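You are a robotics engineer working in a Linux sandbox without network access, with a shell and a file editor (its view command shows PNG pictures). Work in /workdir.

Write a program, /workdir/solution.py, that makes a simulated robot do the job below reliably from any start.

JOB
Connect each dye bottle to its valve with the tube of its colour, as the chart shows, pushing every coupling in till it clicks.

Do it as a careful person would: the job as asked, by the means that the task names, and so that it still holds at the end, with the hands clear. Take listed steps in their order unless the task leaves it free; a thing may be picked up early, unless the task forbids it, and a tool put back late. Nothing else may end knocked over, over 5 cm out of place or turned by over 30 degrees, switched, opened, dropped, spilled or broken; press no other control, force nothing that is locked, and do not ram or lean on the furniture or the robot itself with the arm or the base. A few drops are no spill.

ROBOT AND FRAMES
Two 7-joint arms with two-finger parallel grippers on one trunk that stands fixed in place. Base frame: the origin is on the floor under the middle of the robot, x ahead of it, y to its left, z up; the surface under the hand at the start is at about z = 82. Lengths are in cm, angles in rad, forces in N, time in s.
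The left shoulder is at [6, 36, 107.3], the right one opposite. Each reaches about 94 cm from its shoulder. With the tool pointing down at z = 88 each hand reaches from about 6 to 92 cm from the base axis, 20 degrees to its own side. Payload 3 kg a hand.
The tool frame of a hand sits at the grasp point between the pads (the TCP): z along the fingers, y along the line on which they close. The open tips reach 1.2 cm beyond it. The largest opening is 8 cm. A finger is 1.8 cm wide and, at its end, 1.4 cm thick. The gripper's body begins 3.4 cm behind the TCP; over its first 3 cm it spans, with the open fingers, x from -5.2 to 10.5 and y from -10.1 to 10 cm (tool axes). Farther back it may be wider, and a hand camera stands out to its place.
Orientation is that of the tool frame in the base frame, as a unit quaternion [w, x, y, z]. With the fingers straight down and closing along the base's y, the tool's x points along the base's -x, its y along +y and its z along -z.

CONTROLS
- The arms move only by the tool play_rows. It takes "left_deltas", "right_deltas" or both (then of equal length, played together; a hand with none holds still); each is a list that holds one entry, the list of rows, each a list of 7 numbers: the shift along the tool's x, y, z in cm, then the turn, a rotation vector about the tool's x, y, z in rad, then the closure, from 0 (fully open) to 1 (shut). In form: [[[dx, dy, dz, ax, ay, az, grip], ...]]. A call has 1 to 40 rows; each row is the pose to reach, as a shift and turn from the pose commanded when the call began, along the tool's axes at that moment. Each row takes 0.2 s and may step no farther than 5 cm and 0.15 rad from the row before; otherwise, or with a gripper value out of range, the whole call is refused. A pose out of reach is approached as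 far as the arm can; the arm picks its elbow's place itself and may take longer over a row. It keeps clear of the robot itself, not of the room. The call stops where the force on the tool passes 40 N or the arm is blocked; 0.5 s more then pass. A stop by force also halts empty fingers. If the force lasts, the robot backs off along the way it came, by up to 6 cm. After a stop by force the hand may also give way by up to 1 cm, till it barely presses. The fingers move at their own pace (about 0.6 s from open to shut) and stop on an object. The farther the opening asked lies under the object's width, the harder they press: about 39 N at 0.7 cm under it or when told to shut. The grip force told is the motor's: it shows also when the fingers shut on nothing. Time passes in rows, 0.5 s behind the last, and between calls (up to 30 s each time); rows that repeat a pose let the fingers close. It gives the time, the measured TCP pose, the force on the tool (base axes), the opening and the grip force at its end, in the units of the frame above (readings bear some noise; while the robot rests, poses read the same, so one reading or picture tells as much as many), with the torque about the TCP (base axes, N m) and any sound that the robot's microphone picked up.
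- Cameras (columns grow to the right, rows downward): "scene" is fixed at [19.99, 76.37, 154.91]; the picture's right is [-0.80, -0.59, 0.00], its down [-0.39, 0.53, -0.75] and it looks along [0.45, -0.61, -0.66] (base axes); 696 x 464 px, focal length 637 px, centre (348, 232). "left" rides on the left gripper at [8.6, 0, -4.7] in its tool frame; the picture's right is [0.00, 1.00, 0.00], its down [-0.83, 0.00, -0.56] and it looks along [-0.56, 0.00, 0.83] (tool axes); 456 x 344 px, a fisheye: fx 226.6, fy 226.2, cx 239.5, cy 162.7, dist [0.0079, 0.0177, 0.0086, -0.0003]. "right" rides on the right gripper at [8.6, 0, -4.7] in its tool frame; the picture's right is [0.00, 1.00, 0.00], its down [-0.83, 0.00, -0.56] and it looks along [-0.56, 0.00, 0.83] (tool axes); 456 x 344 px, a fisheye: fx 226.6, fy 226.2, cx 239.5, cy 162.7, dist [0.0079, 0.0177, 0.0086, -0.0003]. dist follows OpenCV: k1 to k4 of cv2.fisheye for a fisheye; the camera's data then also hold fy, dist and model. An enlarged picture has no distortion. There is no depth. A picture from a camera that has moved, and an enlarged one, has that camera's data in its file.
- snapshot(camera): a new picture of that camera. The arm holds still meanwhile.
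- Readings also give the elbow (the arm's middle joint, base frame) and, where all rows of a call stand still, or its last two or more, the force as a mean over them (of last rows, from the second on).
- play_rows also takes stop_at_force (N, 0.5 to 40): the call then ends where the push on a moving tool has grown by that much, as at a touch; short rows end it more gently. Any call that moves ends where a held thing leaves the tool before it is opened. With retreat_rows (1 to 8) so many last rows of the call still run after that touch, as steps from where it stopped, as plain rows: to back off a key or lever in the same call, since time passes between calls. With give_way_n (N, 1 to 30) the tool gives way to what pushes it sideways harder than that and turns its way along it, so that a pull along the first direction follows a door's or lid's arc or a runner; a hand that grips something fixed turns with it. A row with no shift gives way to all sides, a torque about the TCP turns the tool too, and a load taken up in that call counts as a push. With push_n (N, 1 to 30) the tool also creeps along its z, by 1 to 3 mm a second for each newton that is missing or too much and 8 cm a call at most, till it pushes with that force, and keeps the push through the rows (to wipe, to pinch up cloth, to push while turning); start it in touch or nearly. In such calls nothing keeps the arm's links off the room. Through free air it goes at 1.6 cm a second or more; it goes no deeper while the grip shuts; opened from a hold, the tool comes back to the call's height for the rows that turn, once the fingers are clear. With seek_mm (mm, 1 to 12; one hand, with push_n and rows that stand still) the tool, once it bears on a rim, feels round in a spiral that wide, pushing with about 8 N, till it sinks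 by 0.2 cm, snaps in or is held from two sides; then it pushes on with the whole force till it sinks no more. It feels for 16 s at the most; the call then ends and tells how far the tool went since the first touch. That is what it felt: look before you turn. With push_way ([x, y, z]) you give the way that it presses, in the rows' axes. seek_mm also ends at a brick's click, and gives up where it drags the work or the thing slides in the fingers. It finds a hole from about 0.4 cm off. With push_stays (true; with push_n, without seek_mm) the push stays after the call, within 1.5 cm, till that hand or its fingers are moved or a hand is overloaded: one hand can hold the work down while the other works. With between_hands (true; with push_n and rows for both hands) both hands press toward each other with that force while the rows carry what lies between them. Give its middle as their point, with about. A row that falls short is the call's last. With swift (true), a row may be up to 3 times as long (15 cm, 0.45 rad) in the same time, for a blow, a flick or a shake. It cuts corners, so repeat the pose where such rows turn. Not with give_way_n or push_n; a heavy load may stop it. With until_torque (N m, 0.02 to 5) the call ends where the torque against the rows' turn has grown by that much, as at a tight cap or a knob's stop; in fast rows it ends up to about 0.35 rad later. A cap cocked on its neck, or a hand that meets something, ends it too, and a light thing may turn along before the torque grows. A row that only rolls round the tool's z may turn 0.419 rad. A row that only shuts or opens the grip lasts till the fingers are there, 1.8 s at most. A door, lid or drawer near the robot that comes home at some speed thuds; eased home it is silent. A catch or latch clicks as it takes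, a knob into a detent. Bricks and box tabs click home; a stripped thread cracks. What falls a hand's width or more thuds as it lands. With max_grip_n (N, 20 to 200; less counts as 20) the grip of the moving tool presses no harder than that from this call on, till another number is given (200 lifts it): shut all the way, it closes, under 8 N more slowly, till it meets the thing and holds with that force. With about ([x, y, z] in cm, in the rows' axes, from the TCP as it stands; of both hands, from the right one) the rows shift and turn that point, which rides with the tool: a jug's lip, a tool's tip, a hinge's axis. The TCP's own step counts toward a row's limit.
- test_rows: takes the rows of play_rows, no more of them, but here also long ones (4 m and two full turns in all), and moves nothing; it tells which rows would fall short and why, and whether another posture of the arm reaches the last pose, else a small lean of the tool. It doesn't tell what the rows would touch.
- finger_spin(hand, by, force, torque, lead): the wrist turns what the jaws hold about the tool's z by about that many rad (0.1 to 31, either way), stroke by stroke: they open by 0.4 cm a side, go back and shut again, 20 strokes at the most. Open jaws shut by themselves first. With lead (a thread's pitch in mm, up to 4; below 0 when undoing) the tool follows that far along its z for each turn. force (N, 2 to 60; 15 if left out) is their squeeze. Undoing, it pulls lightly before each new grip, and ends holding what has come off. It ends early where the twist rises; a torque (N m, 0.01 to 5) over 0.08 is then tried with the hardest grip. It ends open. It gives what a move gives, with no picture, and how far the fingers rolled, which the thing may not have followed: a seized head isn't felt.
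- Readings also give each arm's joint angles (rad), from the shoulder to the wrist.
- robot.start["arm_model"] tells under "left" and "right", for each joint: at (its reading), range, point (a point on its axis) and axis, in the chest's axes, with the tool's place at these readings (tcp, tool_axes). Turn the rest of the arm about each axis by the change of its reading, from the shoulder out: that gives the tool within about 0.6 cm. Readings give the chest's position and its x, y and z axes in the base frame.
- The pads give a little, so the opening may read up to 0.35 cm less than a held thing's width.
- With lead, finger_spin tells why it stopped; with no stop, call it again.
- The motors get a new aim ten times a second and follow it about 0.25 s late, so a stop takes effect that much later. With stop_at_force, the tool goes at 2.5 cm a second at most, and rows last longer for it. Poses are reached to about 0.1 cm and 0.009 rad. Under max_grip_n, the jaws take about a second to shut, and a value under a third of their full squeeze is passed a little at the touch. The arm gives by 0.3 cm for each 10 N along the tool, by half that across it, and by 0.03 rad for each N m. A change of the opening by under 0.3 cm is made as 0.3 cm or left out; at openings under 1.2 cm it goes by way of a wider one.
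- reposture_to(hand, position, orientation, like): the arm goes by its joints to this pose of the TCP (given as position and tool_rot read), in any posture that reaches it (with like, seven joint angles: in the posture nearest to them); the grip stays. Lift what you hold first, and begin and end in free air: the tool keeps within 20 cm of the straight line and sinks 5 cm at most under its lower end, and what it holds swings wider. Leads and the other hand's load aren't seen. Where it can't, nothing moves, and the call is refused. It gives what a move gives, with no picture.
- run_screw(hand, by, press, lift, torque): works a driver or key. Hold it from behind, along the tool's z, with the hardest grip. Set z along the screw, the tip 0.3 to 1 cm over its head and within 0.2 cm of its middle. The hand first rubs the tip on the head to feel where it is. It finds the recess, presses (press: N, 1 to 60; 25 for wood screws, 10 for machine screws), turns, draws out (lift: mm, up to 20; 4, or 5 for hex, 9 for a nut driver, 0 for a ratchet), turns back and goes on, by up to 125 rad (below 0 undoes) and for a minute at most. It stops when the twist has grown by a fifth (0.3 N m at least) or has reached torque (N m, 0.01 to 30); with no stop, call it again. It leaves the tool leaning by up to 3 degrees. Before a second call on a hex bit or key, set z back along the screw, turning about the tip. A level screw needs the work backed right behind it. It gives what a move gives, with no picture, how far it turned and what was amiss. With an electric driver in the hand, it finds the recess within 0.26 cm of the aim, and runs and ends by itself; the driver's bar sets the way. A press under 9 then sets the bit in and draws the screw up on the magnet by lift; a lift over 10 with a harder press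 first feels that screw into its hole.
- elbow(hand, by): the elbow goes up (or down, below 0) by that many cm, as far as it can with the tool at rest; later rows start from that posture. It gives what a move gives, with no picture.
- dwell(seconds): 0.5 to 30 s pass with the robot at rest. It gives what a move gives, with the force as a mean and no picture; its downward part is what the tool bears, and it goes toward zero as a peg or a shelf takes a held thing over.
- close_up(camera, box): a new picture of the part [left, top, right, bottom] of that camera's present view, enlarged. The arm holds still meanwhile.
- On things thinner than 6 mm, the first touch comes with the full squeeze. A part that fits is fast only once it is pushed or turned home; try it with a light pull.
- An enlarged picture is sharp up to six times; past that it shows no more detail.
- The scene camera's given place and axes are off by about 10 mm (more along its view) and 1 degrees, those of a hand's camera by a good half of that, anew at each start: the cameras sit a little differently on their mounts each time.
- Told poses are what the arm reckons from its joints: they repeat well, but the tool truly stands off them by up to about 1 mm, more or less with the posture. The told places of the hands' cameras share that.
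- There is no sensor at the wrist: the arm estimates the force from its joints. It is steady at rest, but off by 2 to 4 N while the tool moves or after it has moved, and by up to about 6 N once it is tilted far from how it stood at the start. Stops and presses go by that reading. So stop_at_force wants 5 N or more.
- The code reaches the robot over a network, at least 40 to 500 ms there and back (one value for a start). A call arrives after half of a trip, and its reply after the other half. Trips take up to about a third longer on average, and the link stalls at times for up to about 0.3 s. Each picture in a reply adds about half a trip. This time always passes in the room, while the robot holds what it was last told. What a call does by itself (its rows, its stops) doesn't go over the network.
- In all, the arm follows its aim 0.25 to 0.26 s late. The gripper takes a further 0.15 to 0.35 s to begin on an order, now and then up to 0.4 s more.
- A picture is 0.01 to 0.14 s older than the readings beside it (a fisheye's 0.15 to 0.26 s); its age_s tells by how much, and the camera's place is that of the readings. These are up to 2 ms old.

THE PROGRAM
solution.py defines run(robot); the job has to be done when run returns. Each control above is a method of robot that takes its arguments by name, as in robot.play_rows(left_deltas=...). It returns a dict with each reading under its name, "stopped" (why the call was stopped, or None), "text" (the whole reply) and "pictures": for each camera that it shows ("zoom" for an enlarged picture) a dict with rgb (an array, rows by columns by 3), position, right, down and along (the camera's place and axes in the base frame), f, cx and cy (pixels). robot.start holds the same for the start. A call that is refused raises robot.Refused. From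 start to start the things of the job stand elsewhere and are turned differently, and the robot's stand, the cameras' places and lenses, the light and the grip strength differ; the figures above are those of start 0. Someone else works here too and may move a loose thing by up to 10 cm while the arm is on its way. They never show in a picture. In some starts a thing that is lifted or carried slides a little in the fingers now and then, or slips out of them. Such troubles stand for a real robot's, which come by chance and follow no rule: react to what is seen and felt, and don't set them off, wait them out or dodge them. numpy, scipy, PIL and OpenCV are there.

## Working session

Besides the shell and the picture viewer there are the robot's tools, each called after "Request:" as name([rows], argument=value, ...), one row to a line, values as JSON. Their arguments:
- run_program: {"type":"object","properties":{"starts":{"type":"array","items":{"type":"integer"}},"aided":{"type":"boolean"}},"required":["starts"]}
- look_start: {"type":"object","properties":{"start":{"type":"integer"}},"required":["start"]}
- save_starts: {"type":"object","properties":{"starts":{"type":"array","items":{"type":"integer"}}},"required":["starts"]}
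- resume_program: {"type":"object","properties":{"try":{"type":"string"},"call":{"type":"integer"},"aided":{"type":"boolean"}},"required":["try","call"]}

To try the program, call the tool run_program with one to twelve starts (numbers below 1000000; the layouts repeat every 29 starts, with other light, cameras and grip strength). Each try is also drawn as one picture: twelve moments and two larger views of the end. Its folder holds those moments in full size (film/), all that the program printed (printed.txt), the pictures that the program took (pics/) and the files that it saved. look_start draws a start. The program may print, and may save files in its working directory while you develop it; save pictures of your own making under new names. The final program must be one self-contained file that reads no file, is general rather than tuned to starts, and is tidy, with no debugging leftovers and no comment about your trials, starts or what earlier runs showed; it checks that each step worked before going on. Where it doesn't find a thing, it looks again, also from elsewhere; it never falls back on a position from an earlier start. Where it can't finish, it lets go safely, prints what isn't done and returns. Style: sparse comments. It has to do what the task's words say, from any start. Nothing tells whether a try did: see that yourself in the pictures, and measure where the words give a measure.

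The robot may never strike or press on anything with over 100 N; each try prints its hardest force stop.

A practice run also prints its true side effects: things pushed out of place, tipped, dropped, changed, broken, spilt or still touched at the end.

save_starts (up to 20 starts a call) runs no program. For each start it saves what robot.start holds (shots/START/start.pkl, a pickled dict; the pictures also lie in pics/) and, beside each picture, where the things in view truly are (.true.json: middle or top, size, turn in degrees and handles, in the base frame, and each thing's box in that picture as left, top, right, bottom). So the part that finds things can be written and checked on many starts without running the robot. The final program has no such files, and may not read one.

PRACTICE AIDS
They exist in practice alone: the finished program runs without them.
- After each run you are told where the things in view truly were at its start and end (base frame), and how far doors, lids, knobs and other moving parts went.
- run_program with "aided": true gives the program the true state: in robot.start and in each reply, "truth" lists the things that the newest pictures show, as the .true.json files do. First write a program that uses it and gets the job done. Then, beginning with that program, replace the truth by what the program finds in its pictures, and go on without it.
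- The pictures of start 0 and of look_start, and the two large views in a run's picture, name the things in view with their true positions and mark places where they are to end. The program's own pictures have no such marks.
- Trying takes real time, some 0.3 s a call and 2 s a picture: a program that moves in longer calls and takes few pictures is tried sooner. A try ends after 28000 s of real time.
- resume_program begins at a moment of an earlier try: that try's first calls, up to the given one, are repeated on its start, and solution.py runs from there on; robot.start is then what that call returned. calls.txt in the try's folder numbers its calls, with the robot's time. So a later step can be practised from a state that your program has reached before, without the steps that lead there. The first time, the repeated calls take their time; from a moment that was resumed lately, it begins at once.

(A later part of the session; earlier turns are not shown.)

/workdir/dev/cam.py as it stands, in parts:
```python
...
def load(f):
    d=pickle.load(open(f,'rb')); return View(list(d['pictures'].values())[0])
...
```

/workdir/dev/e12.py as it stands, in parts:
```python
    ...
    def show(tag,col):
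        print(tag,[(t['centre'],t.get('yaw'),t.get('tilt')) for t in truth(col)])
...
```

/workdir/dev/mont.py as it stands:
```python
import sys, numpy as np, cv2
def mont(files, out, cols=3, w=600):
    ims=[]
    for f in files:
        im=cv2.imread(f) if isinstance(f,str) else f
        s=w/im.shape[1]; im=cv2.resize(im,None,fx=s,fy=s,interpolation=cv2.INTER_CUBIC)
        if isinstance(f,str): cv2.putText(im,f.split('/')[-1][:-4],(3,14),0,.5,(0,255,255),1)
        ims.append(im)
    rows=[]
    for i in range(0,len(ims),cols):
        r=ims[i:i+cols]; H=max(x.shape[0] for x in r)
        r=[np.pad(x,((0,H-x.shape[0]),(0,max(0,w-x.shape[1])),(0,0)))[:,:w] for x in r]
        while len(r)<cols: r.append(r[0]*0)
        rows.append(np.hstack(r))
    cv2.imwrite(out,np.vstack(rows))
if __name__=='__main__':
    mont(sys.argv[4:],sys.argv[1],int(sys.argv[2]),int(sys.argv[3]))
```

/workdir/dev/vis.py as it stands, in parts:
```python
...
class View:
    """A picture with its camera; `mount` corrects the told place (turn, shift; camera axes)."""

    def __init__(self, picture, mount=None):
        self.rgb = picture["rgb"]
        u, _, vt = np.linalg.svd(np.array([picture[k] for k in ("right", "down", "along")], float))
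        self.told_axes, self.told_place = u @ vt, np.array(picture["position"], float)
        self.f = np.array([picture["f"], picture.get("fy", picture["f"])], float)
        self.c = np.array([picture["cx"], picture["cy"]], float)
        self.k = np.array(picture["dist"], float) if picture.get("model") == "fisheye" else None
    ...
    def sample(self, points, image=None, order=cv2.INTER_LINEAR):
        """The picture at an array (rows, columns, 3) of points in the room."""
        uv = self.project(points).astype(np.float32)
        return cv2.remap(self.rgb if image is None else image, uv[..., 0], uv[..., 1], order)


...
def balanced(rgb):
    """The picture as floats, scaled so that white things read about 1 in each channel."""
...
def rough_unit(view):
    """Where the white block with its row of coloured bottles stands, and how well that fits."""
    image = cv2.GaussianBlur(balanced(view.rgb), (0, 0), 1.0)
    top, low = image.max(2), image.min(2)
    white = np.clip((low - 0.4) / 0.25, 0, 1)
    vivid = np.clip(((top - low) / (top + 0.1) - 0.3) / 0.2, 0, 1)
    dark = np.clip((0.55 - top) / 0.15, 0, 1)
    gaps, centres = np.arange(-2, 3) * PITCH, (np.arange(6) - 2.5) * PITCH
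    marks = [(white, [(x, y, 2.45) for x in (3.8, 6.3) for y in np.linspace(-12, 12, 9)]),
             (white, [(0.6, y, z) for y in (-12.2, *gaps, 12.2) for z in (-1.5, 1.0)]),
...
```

Request:
run_program(starts=[0], aided=true)

```text
start 0: the program ran to its end; ended at 48 s after 29 calls; force stops 0; side effects: none; picture: runs/016_start0/film.png
truly, at the start (base frame, cm): red tube middle [65.5, -28.7, 82.8]; red coupling middle [75.4, -32.5, 83.2], turned -122.0 degrees; red coupling middle [73.4, -35.9, 83.2], turned -122.0 degrees; yellow tube middle [53.1, 21.4, 82.8]; yellow coupling middle [63.6, 23.5, 83.2], turned -90.0 degrees; yellow coupling middle [63.6, 19.5, 83.2], turned -90.0 degrees; blue tube middle [53.1, 37.5, 82.8]; blue coupling middle [63.6, 39.5, 83.2], turned -90.0 degrees; blue coupling middle [63.6, 35.5, 83.2], turned -90.0 degrees; green tube middle [61.3, -35.5, 82.8]; green coupling middle [71.3, -39.3, 83.2], turned -122.0 degrees; green coupling middle [69.2, -42.7, 83.2], turned -122.0 degrees; orange tube middle [53.1, 29.4, 82.8]; orange coupling middle [63.6, 31.5, 83.2], turned -90.0 degrees; orange coupling middle [63.6, 27.5, 83.2], turned -90.0 degrees; purple tube middle [69.6, -21.9, 82.8]
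truly, at the end (base frame, cm): red tube middle [65.5, -28.7, 82.8]; red coupling middle [75.4, -32.5, 83.2], turned -122.0 degrees; red coupling middle [73.4, -35.9, 83.2], turned -122.0 degrees; yellow tube middle [53.1, 20.9, 82.8]; yellow coupling middle [63.5, 23.5, 83.2], turned -85.0 degrees; yellow coupling middle [63.6, 19.5, 83.2], turned -90.0 degrees; blue tube middle [42.6, 16.6, 82.7]; blue coupling middle [53.7, 24.0, 83.3], turned -63.0 degrees; blue coupling middle [50.7, 7.8, 82.7], turned -106.0 degrees; green tube middle [61.3, -35.5, 82.8]; green coupling middle [71.3, -39.3, 83.2], turned -122.0 degrees; green coupling middle [69.2, -42.7, 83.2], turned -122.0 degrees; orange tube middle [42.5, 0.7, 82.3]; orange coupling middle [53.3, 4.4, 82.7], turned -86.0 degrees; orange coupling middle [52.4, -3.1, 82.8], turned -88.0 degrees; purple tube middle [69.6, -21.9, 82.8]
left {'at': [0.00279, -0.21799, 0.09303, 2.23559, 0.02234, 1.12347, 0.08343], 'range': [[-2.86234, 2.86234], [-1.72788, 1.72788], [-2.86234, 2.86234], [0.10472, 3.03687], [-2.86234, 2.86234], [-0.57596, 3.12414], [-3.64774, 2.07694]], 'point': [[6.0, 36.0, 0.0], [6.0, 36.0, 0.0], [-0.83, 36.02, 30.85], [7.19, 35.23, 32.63], [45.22, 31.85, 23.44], [45.22, 31.85, 23.44], [53.99, 31.11, 12.74]], 'axis': [[0.0, 0.0, -1.0], [0.0027, 1.0, 0.0], [0.2162, -0.0006, -0.9763], [0.0934, 0.9954, 0.0201], [-0.8983, 0.0755, 0.4329], [0.0837, 0.9965, -0.0001], [0.0004, 0.0001, 1.0]], 'slides': [False, False, False, False, False, False, False], 'tcp': [53.98, 31.11, 2.74], 'tool_axes': [[-1.0, 0.0004, 0.0004], [0.0004, 1.0, -0.0001], [-0.0004, -0.0001, -1.0]]}
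right {'at': [0.31241, 0.04677, 0.07924, 1.73172, -0.00384, 1.3631, 0.39305], 'range': [[-2.86234, 2.86234], [-1.72788, 1.72788], [-2.86234, 2.86234], [0.10472, 3.03687], [-2.86234, 2.86234], [-0.57596, 3.12414], [-3.64774, 2.07694]], 'point': [[6.0, -36.0, 0.0], [6.0, -36.0, 0.0], [7.4, -35.55, 31.57], [15.02, -32.4, 31.18], [51.32, -17.41, 31.34], [51.32, -17.41, 31.34], [59.46, -14.04, 20.65]], 'axis': [[0.0, 0.0, 1.0], [-0.3074, 0.9516, 0.0], [0.0445, 0.0144, 0.9989], [-0.3818, 0.9243, 0.0037], [0.9041, 0.3743, -0.206], [-0.3825, 0.924, -0.0001], [0.0002, 0.0, -1.0]], 'slides': [False, False, False, False, False, False, False], 'tcp': [59.46, -14.04, 10.65], 'tool_axes': [[-1.0, 0.0005, -0.0002], [0.0005, 1.0, 0.0], [0.0002, 0.0, -1.0]]}
lift12 [([63.7, 31.7, 83.2], -90.0, 89), ([50.5, 25.1, 95.2], -90.0, 90)]
lift22 [([44.4, 29.9, 84.1], -1.0, 53), ([50.4, 25.0, 105.2], -90.0, 90)]
lift34 [([44.4, 27.4, 85.1], 66.0, 9), ([50.5, 25.0, 117.1], -90.0, 90)]
down [([53.2, 6.2, 82.7], -73.0, 90), ([52.3, -3.0, 82.7], -90.0, 90)]
released [([53.2, 6.2, 82.7], -74.0, 90), ([52.4, -3.1, 82.8], -88.0, 85)]
down [([53.7, 24.0, 83.3], -63.0, 84), ([50.5, 7.9, 82.8], -90.0, 92)]
released [([53.7, 24.0, 83.3], -63.0, 84), ([50.7, 7.8, 82.7], -106.0, 90)]
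```

```bash
cd /workdir; cat > dev/show.py <<'EOF'
import sys,pickle,numpy as np,cv2
sys.path.insert(0,'/workdir/dev')
from mont import mont
def pic(f): return list(pickle.load(open(f,'rb'))['pictures'].items())[0]
if __name__=='__main__':
    ims=[]
    for f in sys.argv[3:]:
        k,p=pic(f)
        im=np.ascontiguousarray(p['rgb'][:,:,::-1] if k=='scene' else p['rgb'][::-1,::-1,::-1]); cv2.putText(im,f[5:-4],(3,14),0,.45,(0,255,255),1); ims.append(im)
    mont(ims,'pics/m.png',int(sys.argv[1]),int(sys.argv[2]))
EOF
cd runs/016_start0; cd ../..; python dev/show.py 3 500 runs/016_start0/{a0,a1,a2,s0,s1,s2,s3,a3,a4}.pkl
```

```text
(no output)
```

View /workdir/pics/m.png

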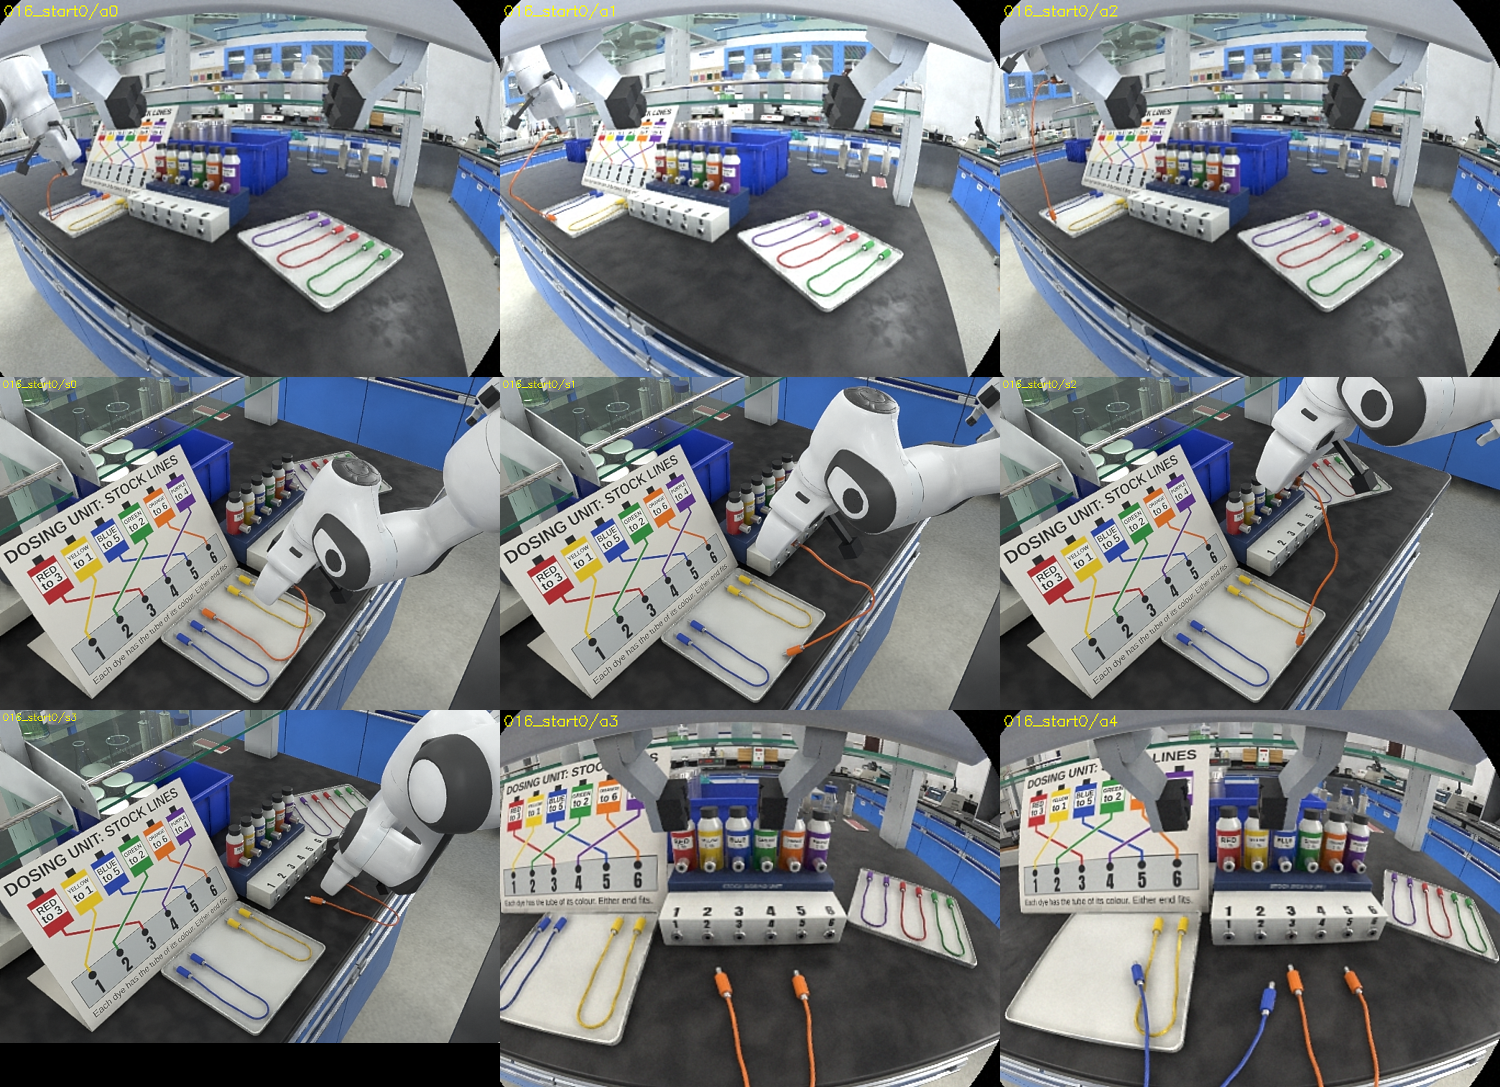

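```bash
cd /workdir; cat > /tmp/lay.py <<'EOF'
import sys,pickle,json,glob,numpy as np
sys.path.insert(0,'/workdir/dev')
from vis import *
def reach(sh,p,lean=0.35):
    z=np.array([np.sin(lean),0,-np.cos(lean)]); c=p-20.7*z-sh
    a=c@z; r=np.sqrt(c@c-a*a); return np.hypot(a,r-8.8)
L=np.array([6,36,107.3]); R=L*[1,-1,1]
out={}
for s in range(29):
    st=pickle.load(open(f'shots/{s}/start.pkl','rb'))
    u,sc=rough_unit(View(st['pictures']['right']))
    T={}
    for f in glob.glob(f'shots/{s}/pics/*.true.json'):
        for t in json.load(open(f))['things']:
            if 'coupling' in t['name']: T[t['name'][0]+str(t['centre'])]=t
    o=u.origin
    def loc(c): 
        v=sorted([tuple(np.round(np.array(t['centre'][:2])-o[:2]).astype(int).tolist()) for k,t in T.items() if k[0]==c],key=lambda p:abs(p[1])); return v[0] if v else None
    gy=[t['yaw']+90 for k,t in T.items() if k[0] in 'gr']
    G=[reach(R,np.array(t['centre'])+[0,0,.85]) for k,t in T.items() if k[0] in 'gr']
    b=lambda j:o+[6.7,10.5-4.2*j,7.0]
    print(s,np.round(o[:2]),'Y',loc('y'),'P',loc('p'),'R',loc('r'),'G',loc('g'),gy[:1],'| L b3 %.0f b4 %.0f v6 %.0f R b4 %.0f b3 %.0f v1 %.0f tray %.0f'%(reach(L,b(2)),reach(L,b(3)),reach(L,o+[-1.6,-10.5,.85]),reach(R,b(3)),reach(R,b(2)),reach(R,o+[-1.6,10.5,.85]),max(G+[0])))
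EOF
python /tmp/lay.py
```

```text
0 [60.  2.] Y (4, 18) P None R (16, -34) G (12, -41) [-32.0] | L b3 54 b4 56 v6 55 R b4 55 b3 58 v1 57 tray 55
1 [60. -2.] Y (4, 17) P None R (7, -32) G (7, -40) [-1.0] | L b3 56 b4 58 v6 58 R b4 53 b3 56 v1 54 tray 47
2 [ 66. -10.] Y (1, 19) P None R (6, -26) G (6, -34) [3.0] | L b3 65 b4 68 v6 68 R b4 56 b3 58 v1 55 tray 52
3 [64. -4.] Y (4, 18) P None R (12, -28) G (11, -36) [-2.0] | L b3 61 b4 63 v6 62 R b4 57 b3 59 v1 57 tray 55
4 [ 64. -12.] Y (2, 17) P None R (12, -26) G (12, -34) [0.0] | L b3 66 b4 68 v6 68 R b4 53 b3 55 v1 52 tray 57
5 [50.  2.] Y (3, 18) P None R (4, -29) G (5, -37) [7.0] | L b3 45 b4 48 v6 48 R b4 47 b3 50 v1 51 tray 34
6 [60. -3.] Y (4, 18) P None R (6, -31) G (4, -39) [-10.0] | L b3 56 b4 59 v6 58 R b4 53 b3 55 v1 54 tray 45
7 [ 59. -10.] Y (5, 19) P None R (7, -28) G (8, -36) [11.0] | L b3 60 b4 62 v6 63 R b4 50 b3 51 v1 49 tray 49
8 [ 60. -10.] Y (4, 19) P None R (7, -27) G (6, -35) [-7.0] | L b3 60 b4 63 v6 63 R b4 50 b3 52 v1 50 tray 46
9 [60.  8.] Y (3, 19) P None R (9, -26) G (9, -34) [0.0] | L b3 51 b4 53 v6 51 R b4 59 b3 62 v1 62 tray 50
10 [54. -8.] Y (5, 17) P None R (9, -30) G (7, -38) [-14.0] | L b3 55 b4 57 v6 58 R b4 46 b3 48 v1 47 tray 42
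11 [50. -7.] Y (4, 16) P None R (4, -30) G (6, -38) [12.0] | L b3 51 b4 54 v6 55 R b4 42 b3 45 v1 44 tray 37
12 [53. -8.] Y (4, 18) P None R (14, -32) G (14, -40) [0.0] | L b3 54 b4 57 v6 58 R b4 45 b3 47 v1 46 tray 48
13 [50.  6.] Y (3, 23) P None R (7, -25) G (7, -33) [1.0] | L b3 43 b4 45 v6 45 R b4 50 b3 53 v1 54 tray 39
14 [ 54. -14.] Y (3, 19) P None R (10, -29) G (10, -37) [-5.0] | L b3 59 b4 62 v6 63 R b4 44 b3 46 v1 43 tray 46
15 [59. -2.] Y (4, 17) P None R (12, -30) G (11, -38) [-8.0] | L b3 56 b4 58 v6 58 R b4 53 b3 55 v1 54 tray 50
16 [64.  2.] Y (4, 18) P None R (8, -25) G (8, -33) [0.0] | L b3 58 b4 60 v6 58 R b4 59 b3 61 v1 60 tray 52
17 [60.  2.] Y (4, 18) P None R (14, -33) G (12, -41) [-10.0] | L b3 54 b4 56 v6 55 R b4 55 b3 58 v1 57 tray 52
18 [ 68. -14.] Y (5, 19) P None R (18, -30) G (20, -38) [13.0] | L b3 69 b4 72 v6 72 R b4 56 b3 57 v1 54 tray 70
19 [54. -4.] Y (4, 18) P None R (9, -31) G (7, -38) [-19.0] | L b3 53 b4 55 v6 56 R b4 48 b3 51 v1 50 tray 43
20 [69. -4.] Y (3, 21) P None R (10, -30) G (12, -38) [10.0] | L b3 65 b4 67 v6 66 R b4 61 b3 63 v1 61 tray 61
21 [55. -2.] Y (3, 16) P None R (11, -35) G (7, -42) [-30.0] | L b3 52 b4 55 v6 55 R b4 50 b3 52 v1 52 tray 46
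22 [54. -8.] Y (5, 18) P None R (14, -28) G (13, -36) [-5.0] | L b3 55 b4 58 v6 59 R b4 46 b3 48 v1 46 tray 47
23 [ 54. -10.] Y (5, 19) P None R (6, -26) G (7, -34) [7.0] | L b3 56 b4 59 v6 60 R b4 45 b3 47 v1 46 tray 42
24 [55. -8.] Y (2, 19) P None R (11, -26) G (11, -34) [-1.0] | L b3 56 b4 58 v6 59 R b4 47 b3 49 v1 47 tray 46
25 [58. -4.] Y (6, 19) P None R (12, -30) G (11, -38) [-3.0] | L b3 56 b4 58 v6 58 R b4 51 b3 53 v1 52 tray 49
26 [ 54. -14.] Y (4, 19) P None R (13, -24) G (16, -32) [22.0] | L b3 59 b4 62 v6 64 R b4 43 b3 44 v1 42 tray 51
27 [68. -2.] Y (4, 17) P None R (14, -30) G (14, -38) [-2.0] | L b3 62 b4 65 v6 63 R b4 61 b3 63 v1 61 tray 61
28 [54.  2.] Y (4, 18) P None R (10, -32) G (8, -40) [-12.0] | L b3 49 b4 52 v6 51 R b4 51 b3 53 v1 54 tray 43
```

```bash
cd /workdir; cat > /tmp/hue.py <<'EOF'
import sys,pickle,json,glob,numpy as np
sys.path.insert(0,'/workdir/dev')
from vis import *
from collections import defaultdict
H=defaultdict(list); W=[]
for f in sorted(glob.glob('runs/006_start*/*_ov.pkl')+glob.glob('runs/006_start*/tray*.pkl')+glob.glob('runs/006_start*/*_0.pkl')):
    d=pickle.load(open(f,'rb')); p=list(d['pictures'].values())[0]
    im=p['rgb'].astype(np.float32); bal=balanced(p['rgb'])
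    g=np.median((im/np.maximum(bal,1e-6))[bal.min(2)>0.1],axis=0)
    print(f[14:],np.round(g),end=' | ')
    for t in d['truth']:
        if 'coupling' in t['name']:
            l,tp,r,b=t['box']; w=bal[max(tp-3,0):b+3,max(l-3,0):r+3].reshape(-1,3)
            if len(w)<20: continue
            c=w.max(1)-w.min(1); w=w[np.argsort(-c)[:6]].mean(0)
            hsv=cv2.cvtColor(w[None,None].astype(np.float32),cv2.COLOR_RGB2HSV)[0,0]
            H[t['name']].append(hsv)
print()
for k,v in H.items():
    v=np.array(v); v[v[:,0]>330,0]-=360
    print(k,len(v),np.round(np.percentile(v,[2,10,50,90,98],axis=0).T,2).tolist())
EOF
python /tmp/hue.py; python - <<'EOF'
import pickle
d=pickle.load(open('/workdir/runs/013_start0/g1z.pkl','rb')); p=d['pictures']['zoom']; print({k:v for k,v in p.items() if k!='rgb'}); print([t for t in d['truth']])
EOF
```

```text
0/left_0.pkl [212. 208. 200.] | {'position': array([45.36,  4.09, 87.12]), 'right': array([ 0.0018,  1.    , -0.0024]), 'down': array([0.5842, 0.0009, 0.8116]), 'along': array([ 0.8116, -0.0029, -0.5842]), 'f': 933.2, 'cx': 225.5, 'cy': -30.4, 'age_s': 0.217}
[{'name': 'red tube', 'centre': [65.5, -28.7, 82.8], 'corners': [[71.5, -34.8, 83.2], [73.6, -31.4, 83.2], [60.4, -24.0, 82.7], [59.0, -26.8, 82.7]], 'top_z': 83.2}, {'name': 'red coupling', 'centre': [75.4, -32.5, 83.2], 'size': [1.4, 1.4, 4.7], 'yaw': -122.0, 'tilt': 90, 'foot_top_z': [82.5, 83.9]}, {'name': 'red coupling', 'centre': [73.4, -35.9, 83.2], 'size': [1.4, 1.4, 4.7], 'yaw': -122.0, 'tilt': 90, 'foot_top_z': [82.5, 83.9]}, {'name': 'yellow tube', 'centre': [53.1, 20.4, 82.8], 'corners': [[46.7, 18.0, 82.7], [61.5, 19.4, 83.2], [61.2, 23.2, 83.2], [46.3, 21.2, 82.7]], 'top_z': 83.2}, {'name': 'yellow coupling', 'centre': [63.4, 23.5, 83.2], 'size': [1.4, 1.4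, 4.7], 'yaw': -84.0, 'tilt': 90, 'foot_top_z': [82.5, 84.0]}, {'name': 'yellow coupling', 'centre': [63.6, 19.5, 83.2], 'size': [1.4, 1.4, 4.7], 'yaw': -87.0, 'tilt': 90, 'foot_top_z': [82.5, 83.9]}, {'name': 'blue tube', 'centre': [53.1, 37.5, 82.8], 'corners': [[45.6, 36.2, 82.7], [61.4, 35.5, 83.2], [61.4, 39.5, 83.2], [45.8, 38.8, 82.7]], 'top_z': 83.2}, {'name': 'blue coupling', 'centre': [63.6, 39.5, 83.2], 'size': [1.4, 1.4, 4.7], 'yaw': -90.0, 'tilt': 90, 'foot_top_z': [82.5, 83.9]}, {'name': 'blue coupling', 'centre': [63.6, 35.5, 83.2], 'size': [1.4, 1.4, 4.7], 'yaw': -90.0, 'tilt': 90, 'foot_top_z': [82.5, 83.9]}, {'name': 'green tube', 'centre': [61.3, -35.5, 82.8], 'corners': [[67.3, -41.6, 83.2], [69.4, -38.2, 83.2], [56.2, -30.6, 82.7], [54.5, -33.8, 82.7]], 'top_z': 83.2}, {'name': 'green coupling', 'centre': [71.3, -39.3, 83.2], 'size': [1.4, 1.4, 4.7], 'yaw': -122.0, 'tilt': 90, 'foot_top_z': [82.5, 83.9]}, {'name': 'green coupling', 'centre': [69.2, -42.7, 83.2], 'size': [1.4, 1.4, 4.7], 'yaw': -122.0, 'tilt': 90, 'foot_top_z': [82.5, 83.9]}, {'name': 'orange tube', 'centre': [47.8, 13.0, 83.2], 'corners': [[53.4, 4.0, 84.7], [55.7, 23.0, 83.4], [42.9, 15.5, 82.4], [42.5, 10.9, 82.4]], 'top_z': 84.7}, {'name': 'orange coupling', 'centre': [57.2, 24.6, 83.3], 'size': [1.4, 1.4, 4.7], 'yaw': -43.0, 'tilt': 87, 'foot_top_z': [82.3, 84.3]}, {'name': 'orange coupling', 'centre': [55.5, 4.1, 84.7], 'size': [1.4, 1.4, 4.7], 'yaw': -90.0, 'tilt': 90, 'foot_top_z': [83.9, 85.5]}, {'name': 'purple tube', 'centre': [69.6, -21.9, 82.8], 'corners': [[75.7, -27.9, 83.2], [77.8, -24.5, 83.2], [64.6, -17.2, 82.7], [63.1, -20.1, 82.7]], 'top_z': 83.2}]Traceback (most recent call last):
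  File "/tmp/hue.py", line 13, in <module>
    l,tp,r,b=t['box']; w=bal[max(tp-3,0):b+3,max(l-3,0):r+3].reshape(-1,3)
             ~^^^^^^^
KeyError: 'box'
```

```bash
cd /workdir; sed -i "s/if 'coupling' in t\['name'\]:/if 'coupling' in t['name'] and 'box' in t:/" /tmp/hue.py; python /tmp/hue.py
```

```text
0/left_0.pkl [212. 208. 200.] | 0/left_ov.pkl [205. 201. 192.] | 0/right_0.pkl [228. 232. 229.] | 0/right_ov.pkl [224. 229. 228.] | 0/tray_left.pkl [221. 217. 207.] | 0/tray_right.pkl [209. 214. 215.] | 13/left_0.pkl [230. 224. 208.] | 13/left_ov.pkl [224. 221. 211.] | 13/right_0.pkl [205. 200. 182.] | 13/right_ov.pkl [215. 209. 192.] | 13/tray_left.pkl [204. 199. 187.] | 13/tray_right.pkl [217. 214. 199.] | 18/left_0.pkl [203. 205. 202.] | 18/left_ov.pkl [214. 215. 210.] | 18/right_0.pkl [217. 218. 213.] | 18/right_ov.pkl [222. 222. 219.] | 18/tray_left.pkl [213. 215. 210.] | 18/tray_right.pkl [192. 194. 194.] | 2/left_0.pkl [219. 202. 185.] | 2/left_ov.pkl [215. 198. 182.] | 2/right_0.pkl [191. 186. 176.] | 2/right_ov.pkl [200. 194. 187.] | 2/tray_left.pkl [200. 185. 169.] | 2/tray_right.pkl [196. 191. 184.] | 24/left_0.pkl [235. 230. 213.] | 24/left_ov.pkl [210. 205. 189.] | 24/right_0.pkl [233. 224. 206.] | 24/right_ov.pkl [235. 226. 207.] | 24/tray_left.pkl [214. 210. 194.] | 24/tray_right.pkl [230. 221. 202.] | 27/left_0.pkl [205. 206. 204.] | 27/left_ov.pkl [209. 209. 206.] | 27/right_0.pkl [229. 232. 232.] | 27/right_ov.pkl [228. 229. 230.] | 27/tray_left.pkl [222. 226. 225.] | 27/tray_right.pkl [212. 217. 221.] | 
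```

```bash
cd /workdir; cat > /tmp/hue.py <<'EOF'
import sys,pickle,json,glob,numpy as np
sys.path.insert(0,'/workdir/dev')
from vis import *
from collections import defaultdict
H=defaultdict(list); W=[]
for s in range(29):
  st=pickle.load(open(f'shots/{s}/start.pkl','rb'))
  for cam in ('left','right'):
    p=st['pictures'][cam]; bal=balanced(p['rgb'])
    for t in json.load(open(f'shots/{s}/pics/000_{cam}.true.json'))['things']:
        if 'coupling' in t['name'] and 'box' in t:
            l,tp,r,b=t['box']; w=bal[max(tp,0):b,max(l,0):r].reshape(-1,3)
            if len(w)<20: continue
            c=w.max(1)-w.min(1); w=w[np.argsort(-c)[:10]].mean(0)
            hsv=cv2.cvtColor(w[None,None].astype(np.float32),cv2.COLOR_RGB2HSV)[0,0]
            H[t['name']].append([*hsv,hsv[1]*hsv[2]])
for k,v in H.items():
    v=np.array(v); v[v[:,0]>330,0]-=360
    print(k,len(v),np.round(np.percentile(v,[3,10,50,90,97],axis=0).T.astype(float),2).tolist())
EOF
python /tmp/hue.py;  python - <<'EOF'
import pickle,glob
d=pickle.load(open('/workdir/runs/006_start2/left_ov.pkl','rb')); print(d.keys()); print(d.get('truth',[])[:3])
EOF
```

```text
red coupling 115 [[-3.62, -3.24, -2.23, -1.14, 262.69], [0.49, 0.57, 0.63, 0.68, 0.69], [0.58, 0.61, 0.82, 0.96, 1.03], [0.29, 0.35, 0.51, 0.63, 0.69]]
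yellow coupling 116 [[47.25, 47.62, 48.75, 50.18, 51.11], [0.63, 0.67, 0.73, 0.78, 0.79], [0.74, 0.81, 1.01, 1.11, 1.14], [0.52, 0.57, 0.73, 0.81, 0.84]]
blue coupling 96 [[226.59, 227.43, 228.2, 229.29, 229.79], [0.54, 0.56, 0.65, 0.69, 0.7], [0.73, 0.78, 0.88, 0.95, 1.01], [0.39, 0.44, 0.57, 0.63, 0.68]]
green coupling 112 [[-3.28, -2.08, 128.62, 131.32, 219.81], [0.4, 0.46, 0.53, 0.62, 0.66], [0.5, 0.52, 0.69, 0.85, 1.01], [0.2, 0.24, 0.37, 0.45, 0.54]]
orange coupling 111 [[20.0, 20.79, 22.96, 24.84, 27.98], [0.56, 0.65, 0.72, 0.78, 0.79], [0.89, 0.96, 1.05, 1.13, 1.15], [0.54, 0.63, 0.75, 0.84, 0.87]]
dict_keys(['stopped', 'text', 'taken', 'truth', 'pictures'])
[{'name': 'red tube', 'centre': [61.1, -38.6, 82.8], 'corners': [[54.7, -40.6, 82.7], [69.5, -40.1, 83.2], [69.3, -36.1, 83.2], [54.3, -37.5, 82.7]], 'top_z': 83.2}, {'name': 'red coupling', 'centre': [71.5, -36.0, 83.2], 'size': [1.4, 1.4, 4.7], 'yaw': -87.0, 'tilt': 90, 'foot_top_z': [82.5, 83.9]}, {'name': 'red coupling', 'centre': [71.6, -40.0, 83.2], 'size': [1.4, 1.4, 4.7], 'yaw': -87.0, 'tilt': 90, 'foot_top_z': [82.5, 83.9]}]
```

```bash
cd /workdir; mkdir -p src; cat > src/a_vision.py <<'EOF'
"""Connects the dye bottles of a dosing unit to their valves, as the chart beside it shows.

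Lengths are in cm. One hand plugs a coupling in while the other holds the loose unit down.
"""
import itertools

import cv2
import numpy as np
from scipy.optimize import least_squares, linear_sum_assignment
from scipy.spatial.transform import Rotation

BENCH = 82.0
TRAY_FLOOR = 0.5
PITCH = 4.2
VALVE_HEIGHT = 2.6
BOTTLE_ROW = np.array([8.3, 0.0, 6.2])
RADIUS, HALF_BODY, TO_TIP = 0.69, 1.4, 2.6
SEATED = 1.28
X, Y, Z = np.eye(3)

# Hue of each dye, and how far below and above it a pixel may lie (degrees).
HUES = {"red": (-2, 22, 12), "orange": (23, 12, 13), "yellow": (49, 12, 22),
        "green": (130, 35, 35), "blue": (228, 22, 20), "purple": (272, 22, 30)}


def normed(v):
    return v / (np.linalg.norm(v, axis=-1, keepdims=True) + 1e-12)


def about_z(angle):
    return Rotation.from_rotvec(angle * Z).as_matrix()


def heading(yaw, pitch=0.0):
    return np.stack(np.broadcast_arrays(np.cos(yaw) * np.cos(pitch), np.sin(yaw) * np.cos(pitch),
                                        np.sin(pitch)), -1)


def wrapped(angle):
    return (angle + np.pi) % (2 * np.pi) - np.pi


def ramp(value, zero, one):
    return np.clip((value - zero) / (one - zero), 0, 1)


def patch_points(centre, across, down, half_w, half_h, step):
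    s = np.arange(-round(half_w / step), round(half_w / step) + 1) * step
    t = np.arange(-round(half_h / step), round(half_h / step) + 1) * step
    return centre + s[None, :, None] * across + t[:, None, None] * down


def white_point(rgb):
    image = rgb.astype(np.float32)
    top, low = image.max(2), image.min(2)
    pale = (top - low < 0.3 * top) & (top < 250)
    if pale.sum() < 200:
        return np.full(3, 220, np.float32)
    white = np.median(image[pale & (top >= np.percentile(top[pale], 85))], axis=0)
    return white * max(1.0, 170 / white.mean())


class View:
    """A picture with its camera; `mount` corrects the told place (turn, shift; camera axes)."""

    def __init__(self, picture, mount=None, white=None):
        white = white_point(picture["rgb"]) if white is None else white
        self.image = (picture["rgb"] / white).astype(np.float32)
        u, _, vt = np.linalg.svd(np.array([picture[k] for k in ("right", "down", "along")], float))
        self.told_axes, self.told_place = u @ vt, np.array(picture["position"], float)
        self.f = np.array([picture["f"], picture.get("fy", picture["f"])], float)
        self.c = np.array([picture["cx"], picture["cy"]], float)
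        self.k = np.array(picture["dist"], float) if picture.get("model") == "fisheye" else None
        self.set_mount(np.zeros(6) if mount is None else mount)

    def set_mount(self, mount):
        self.axes = Rotation.from_rotvec(mount[:3]).as_matrix() @ self.told_axes
        self.place = self.told_place + mount[3:] @ self.told_axes

    def _stretch(self, t):
        t2, k = t * t, self.k
        return 1 + t2 * (k[0] + t2 * (k[1] + t2 * (k[2] + t2 * k[3])))

    def project(self, points):
        q = (np.asarray(points, float) - self.place) @ self.axes.T
        if self.k is None:
            return q[..., :2] / np.maximum(q[..., 2:], 1e-3) * self.f + self.c
        r = np.hypot(q[..., 0], q[..., 1]) + 1e-9
        t = np.arctan2(r, q[..., 2])
        return q[..., :2] * (t * self._stretch(t) / r)[..., None] * self.f + self.c

    def ray(self, pixels):
        m = (np.asarray(pixels, float) - self.c) / self.f
        if self.k is None:
            return normed(np.concatenate([m, np.ones_like(m[..., :1])], -1) @ self.axes)
        d = np.linalg.norm(m, axis=-1) + 1e-9
        t = d
        for _ in range(12):
            t = d / self._stretch(t)
        return np.concatenate([m * (np.sin(t) / d)[..., None], np.cos(t)[..., None]], -1) @ self.axes

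    def on_level(self, pixels, z):
        r = self.ray(pixels)
        return self.place + r * ((z - self.place[2]) / np.minimum(r[..., 2], -1e-3))[..., None]

    def inside(self, pixels, margin=0):
        h, w = self.image.shape[:2]
        return ((pixels >= margin) & (pixels <= [w - 1 - margin, h - 1 - margin])).all(-1)

    def sample(self, points, image=None, order=cv2.INTER_LINEAR):
        """The picture at an array (rows, columns, 3) of points in the room."""
        return lookup(self.image if image is None else image, self.project(points), order)

    def tint(self, colour, blur=0.7):
        """How strongly each pixel has that colour, from 0 to about 0.8."""
        hue, saturation, value = cv2.split(
            cv2.cvtColor(cv2.GaussianBlur(self.image, (0, 0), blur), cv2.COLOR_RGB2HSV))
        middle, below, above = HUES[colour]
        off = (hue - middle + 180) % 360 - 180
        share = ramp(off, -below - 3, -below + 3) * ramp(off, above + 3, above - 3)
        return (share * saturation * value * ramp(saturation, 0.12, 0.3)).astype(np.float32)


def lookup(image, pixels, order=cv2.INTER_LINEAR):
    uv = np.clip(pixels, -1e4, 1e4).astype(np.float32)
    return cv2.remap(image, uv[..., 0], uv[..., 1], order)


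class Unit:
    """The dosing unit. Its x goes into the sockets, its y to the left; origin amid the valve faces.

    Sockets 0 to 5 are the valves and 6 to 11 the bottles, each from left to right.
    """

    def __init__(self, origin, yaw):
        self.origin, self.yaw, self.axes = np.array(origin, float), float(yaw), about_z(yaw)
        row = np.outer((2.5 - np.arange(6)) * PITCH, Y)
        self.places = np.vstack([row, row + BOTTLE_ROW])
        self.sockets = self.world(self.places)
        self.bench = self.origin[2] - VALVE_HEIGHT

    def world(self, local):
        return self.origin + np.asarray(local, float) @ self.axes.T

    def local(self, point):
        return (np.asarray(point, float) - self.origin) @ self.axes


def rough_unit(view):
    """Where the white block with its row of coloured bottles stands, and how well that fits."""
    image = cv2.GaussianBlur(view.image, (0, 0), 1.0)
    top, low = image.max(2), image.min(2)
    white, dark = ramp(low, 0.4, 0.65), ramp(top, 0.55, 0.4)
    vivid = ramp((top - low) / (top + 0.1), 0.3, 0.5)
    gaps, centres = np.arange(-2, 3) * PITCH, (np.arange(6) - 2.5) * PITCH
    marks = [(white, [(x, y, 2.45) for x in (3.8, 6.3) for y in np.linspace(-12, 12, 9)]),
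             (white, [(0.6, y, z) for y in (-12.2, *gaps, 12.2) for z in (-1.5, 1.0)]),
             (dark, [(-1.5, y, -2.35) for y in np.linspace(-12, 12, 9)]),
             (dark, [(8.3, y, 4.05) for y in gaps]),
             (1 - white, [(x, y, 2.45) for x in (3.8, 6.3) for y in (-14, 14)]),
             (vivid, [(11.0, y + d, 6.8) for y in centres for d in (-1.3, 1.3)]),
             (white, [(10.4, y, 11.2) for y in centres]),
             (dark, [(12.3, y, 13.8) for y in centres])]
    step = 0.5
    floor = patch_points(np.array([65.0, 0, BENCH + VALVE_HEIGHT]), Y, X, 60, 45, step)
    levels = {(n, z): view.sample(floor + z * Z, cue)
              for n, (cue, points) in enumerate(marks) for z in {p[2] for p in points}}
    best = (None, 0.0)
    for yaw in np.radians(np.arange(-30, 31, 3)):
        score = np.zeros(floor.shape[:2], np.float32)
        for n, (_, points) in enumerate(marks):
            for point in points:
                shift = np.round(about_z(yaw)[:2] @ point / step).astype(int)
                score += np.roll(levels[n, point[2]], -shift, (0, 1)) / (len(points) * len(marks))
        i, j = np.unravel_index(score.argmax(), score.shape)
        if score[i, j] > best[1]:
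            best = (Unit(floor[i, j], yaw), float(score[i, j]))
    return best


def find_bore(view, centre, axes, search):
    """The pixel of the dark bore of a socket near `centre`, or None."""
    step, radius = 0.05, 0.6
    if not view.inside(view.project(centre), 6):
        return None
    points = patch_points(centre, axes[:, 1], axes[:, 2], search + radius, search + radius, step)
    grey = view.sample(points, order=cv2.INTER_CUBIC).mean(2)
    n = round(radius / step)
    r = np.hypot(*np.mgrid[-n:n + 1, -n:n + 1]) * step
    score = cv2.matchTemplate(grey, ramp(r, 0.25, 0.45).astype(np.float32), cv2.TM_CCOEFF_NORMED,
                              mask=(r <= radius).astype(np.float32))
    score = np.nan_to_num(score, nan=0, posinf=0, neginf=0)
    i, j = np.unravel_index(score.argmax(), score.shape)
    if score[i, j] < 0.75 or not (0 < i < score.shape[0] - 1 and 0 < j < score.shape[1] - 1):
        return None
    window = grey[i:i + 2 * n + 1, j:j + 2 * n + 1]
    if window[(r > 0.45) & (r < radius)].mean() - window[r < 0.2].mean() < 0.07:
        return None

    def peak(a, b, c):
        return 0.5 * (a - c) / min(a - 2 * b + c, -1e-9)

    shift = peak(*score[i, j - 1:j + 2]) * axes[:, 1] + peak(*score[i - 1:i + 2, j]) * axes[:, 2]
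    return view.project(points[i + n, j + n] + shift * step)


def fit_unit(views, unit, sockets, searches, mount=None):
    """Fits the unit to the bores of `sockets`; without a `mount`, its height and the mount as well.

    Gives the unit, the mount and the sockets seen where the fit puts them, once for each view.
    """
    free = 10 if mount is None else 3
    start = np.array([*unit.origin[:2], unit.yaw, unit.origin[2], *(np.zeros(6) if mount is None else mount)])
    spread = np.array([1.0, 1.0, 0.06, 0.5, 0.01, 0.01, 0.01, 0.5, 0.5, 0.7])[:free]

    def build(values):
        values = np.concatenate([values, start[free:]])
        for view in views:
            view.set_mount(values[4:])
        return Unit(values[[0, 1, 3]], values[2]), values[4:]

    def misses(values):
        placed = build(values)[0].sockets
        return np.concatenate([view.project(placed[list(bores)]) - np.array(list(bores.values()))
                               for view, bores in zip(views, found) if bores])

    values = start[:free]
    for search in searches:
        unit = build(values)[0]
        found = [{s: bore for s in sockets
                  if (bore := find_bore(view, unit.sockets[s], unit.axes, search)) is not None}
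                 for view in views]
        if not any(found):
            return unit, start[4:], []
        values = least_squares(lambda v: np.append(misses(v) / 0.4, (v - start[:free]) / spread),
                               values, loss="soft_l1").x
    close = np.linalg.norm(misses(values), axis=1) < 1.2
    return *build(values), [s for s, good in zip(itertools.chain(*found), close) if good]


def outlines(view, centres, axes):
    """Pixels round the outlines of coupling bodies at these poses, and their outward normals."""
    to_eye = view.place - centres
    along = (to_eye * axes).sum(-1, keepdims=True)
    aside = to_eye - along * axes
    near, across = normed(aside)[:, None], np.cross(axes, normed(aside))[:, None]
    edge = np.arccos(np.minimum(RADIUS / (np.linalg.norm(aside, axis=-1, keepdims=True) + 1e-9), 0.999))
    share = np.linspace(0, 1, 16)
    rims = []
    for end in (-1, 1):
        turn = edge + share * (np.where(end * along > HALF_BODY, 2 * np.pi, 0) - 2 * edge)
        rims.append(view.project((centres + end * HALF_BODY * axes)[:, None] + RADIUS * (
            np.cos(turn)[..., None] * near + np.sin(turn)[..., None] * across)))
    rear, front = rims[0], rims[1][:, ::-1]
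    between = np.linspace(0, 1, 12)[1:-1, None]
    corners = np.concatenate([rear, rear[:, -1:] + between * (front[:, :1] - rear[:, -1:]),
                              front, front[:, -1:] + between * (rear[:, :1] - front[:, -1:])], 1)
    sides = np.roll(corners, -1, 1) - corners
    points = corners + sides / 2
    normals = sides[..., ::-1] * [1, -1]
    outward = np.sign((normals * (points - points.mean(1, keepdims=True))).sum((1, 2), keepdims=True))
    return points, normals * outward


def fit_coupling(views, colour, frame, centre, spread):
    """Fits a coupling's body to the edges of its colour; it is thought to lie along the x of `frame`.

    `spread` is the doubt about its shift along the frame's axes, its yaw and its pitch. Gives the
    body's middle, its axis and the share of its outline that the pictures show.
    """
    tints = [view.tint(colour) for view in views]
    scales = [view.f[0] / np.linalg.norm(view.place - centre) for view in views]
    random = np.random.default_rng(0)

    def poses(values):
        return centre + values[:, :3] @ frame.T, heading(values[:, 3], values[:, 4]) @ frame.T

    def steps(values, images, reach):
        for view, image, scale in zip(views, images, scales):
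            points, normals = outlines(view, *poses(values))
            offset = normed(normals) * max(1.2, reach * scale)
            inner, outer = lookup(image, points - offset), lookup(image, points + offset)
            lengths = np.linalg.norm(normals, axis=-1)
            yield (inner - outer) / (np.maximum(inner, outer) + 0.15), lengths / lengths.sum(1, keepdims=True)

    mean, covariance = np.zeros(5), np.diag(np.square(spread))
    for reach in (0.25, 0.12, 0.06, 0.025):
        images = [cv2.GaussianBlur(t, (0, 0), max(0.3, 0.5 * reach * s)) for t, s in zip(tints, scales)]
        covariance += np.diag(np.square(0.4 * reach * np.array(spread)))
        for _ in range(7):
            values = random.multivariate_normal(mean, covariance, 300)
            score = sum((step * weight).sum(1) for step, weight in steps(values, images, reach))
            best = values[np.argsort(0.002 * np.square(values / spread).sum(1) - score)[:30]]
            covariance = (best - mean).T @ (best - mean) / len(best)
            mean = best.mean(0)
    shown = min(((step > 0.2) * weight).sum() for step, weight in steps(mean[None], tints, 0.07))
    middle, axis = poses(mean[None])
    return middle[0], axis[0], float(shown)
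EOF
cat > /tmp/t1.py <<'EOF'
import sys,pickle,time,glob
sys.path.insert(0,'/workdir/src'); sys.path.insert(0,'/workdir/dev')
from a_vision import *
from mont import mont
mount=np.array([*np.radians([-0.03,0.07,-0.3]),-0.57,0.1,-0.59])
ims=[]
for f in sorted(glob.glob('runs/0*_start0/g?z.pkl')):
    d=pickle.load(open(f,'rb')); p=d['pictures']['zoom']
    v=View(p,mount,np.array([212,208,200.]))
    tcp=np.array(d['left_position'])
    T=min([t for t in d['truth'] if 'coupling' in t['name']],key=lambda t:np.linalg.norm(t['centre']-tcp))
    col=T['name'].split()[0]
    t0=time.time(); c,a,s=fit_coupling([v],col,np.eye(3),tcp+[0.25,0,-0.82],[0.4,0.1,0.25,0.04,0.1])
    print(f,col,'fit',np.round(c+0.25*a,2),np.round(np.degrees([np.arctan2(a[1],a[0]),np.arcsin(a[2])]),1),'shown %.2f'%s,'true',T['centre'],T['yaw']+90,90-T['tilt'],'rel',np.round(c-tcp,2),'%.1fs'%(time.time()-t0))
    im=np.ascontiguousarray(p['rgb'][:,:,::-1]); pts,n=outlines(v,c[None],a[None])
    for q in pts[0]: cv2.circle(im,tuple(np.round(q).astype(int)),1,(255,255,0),-1)
    ims.append(np.ascontiguousarray(im[::-1,::-1]))
mont(ims[:12],'pics/m.png',4,380)
EOF
python /tmp/t1.py
```

```text
Traceback (most recent call last):
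  File "/tmp/t1.py", line 10, in <module>
    tcp=np.array(d['left_position'])
                 ~^^^^^^^^^^^^^^^^^
KeyError: 'left_position'
```

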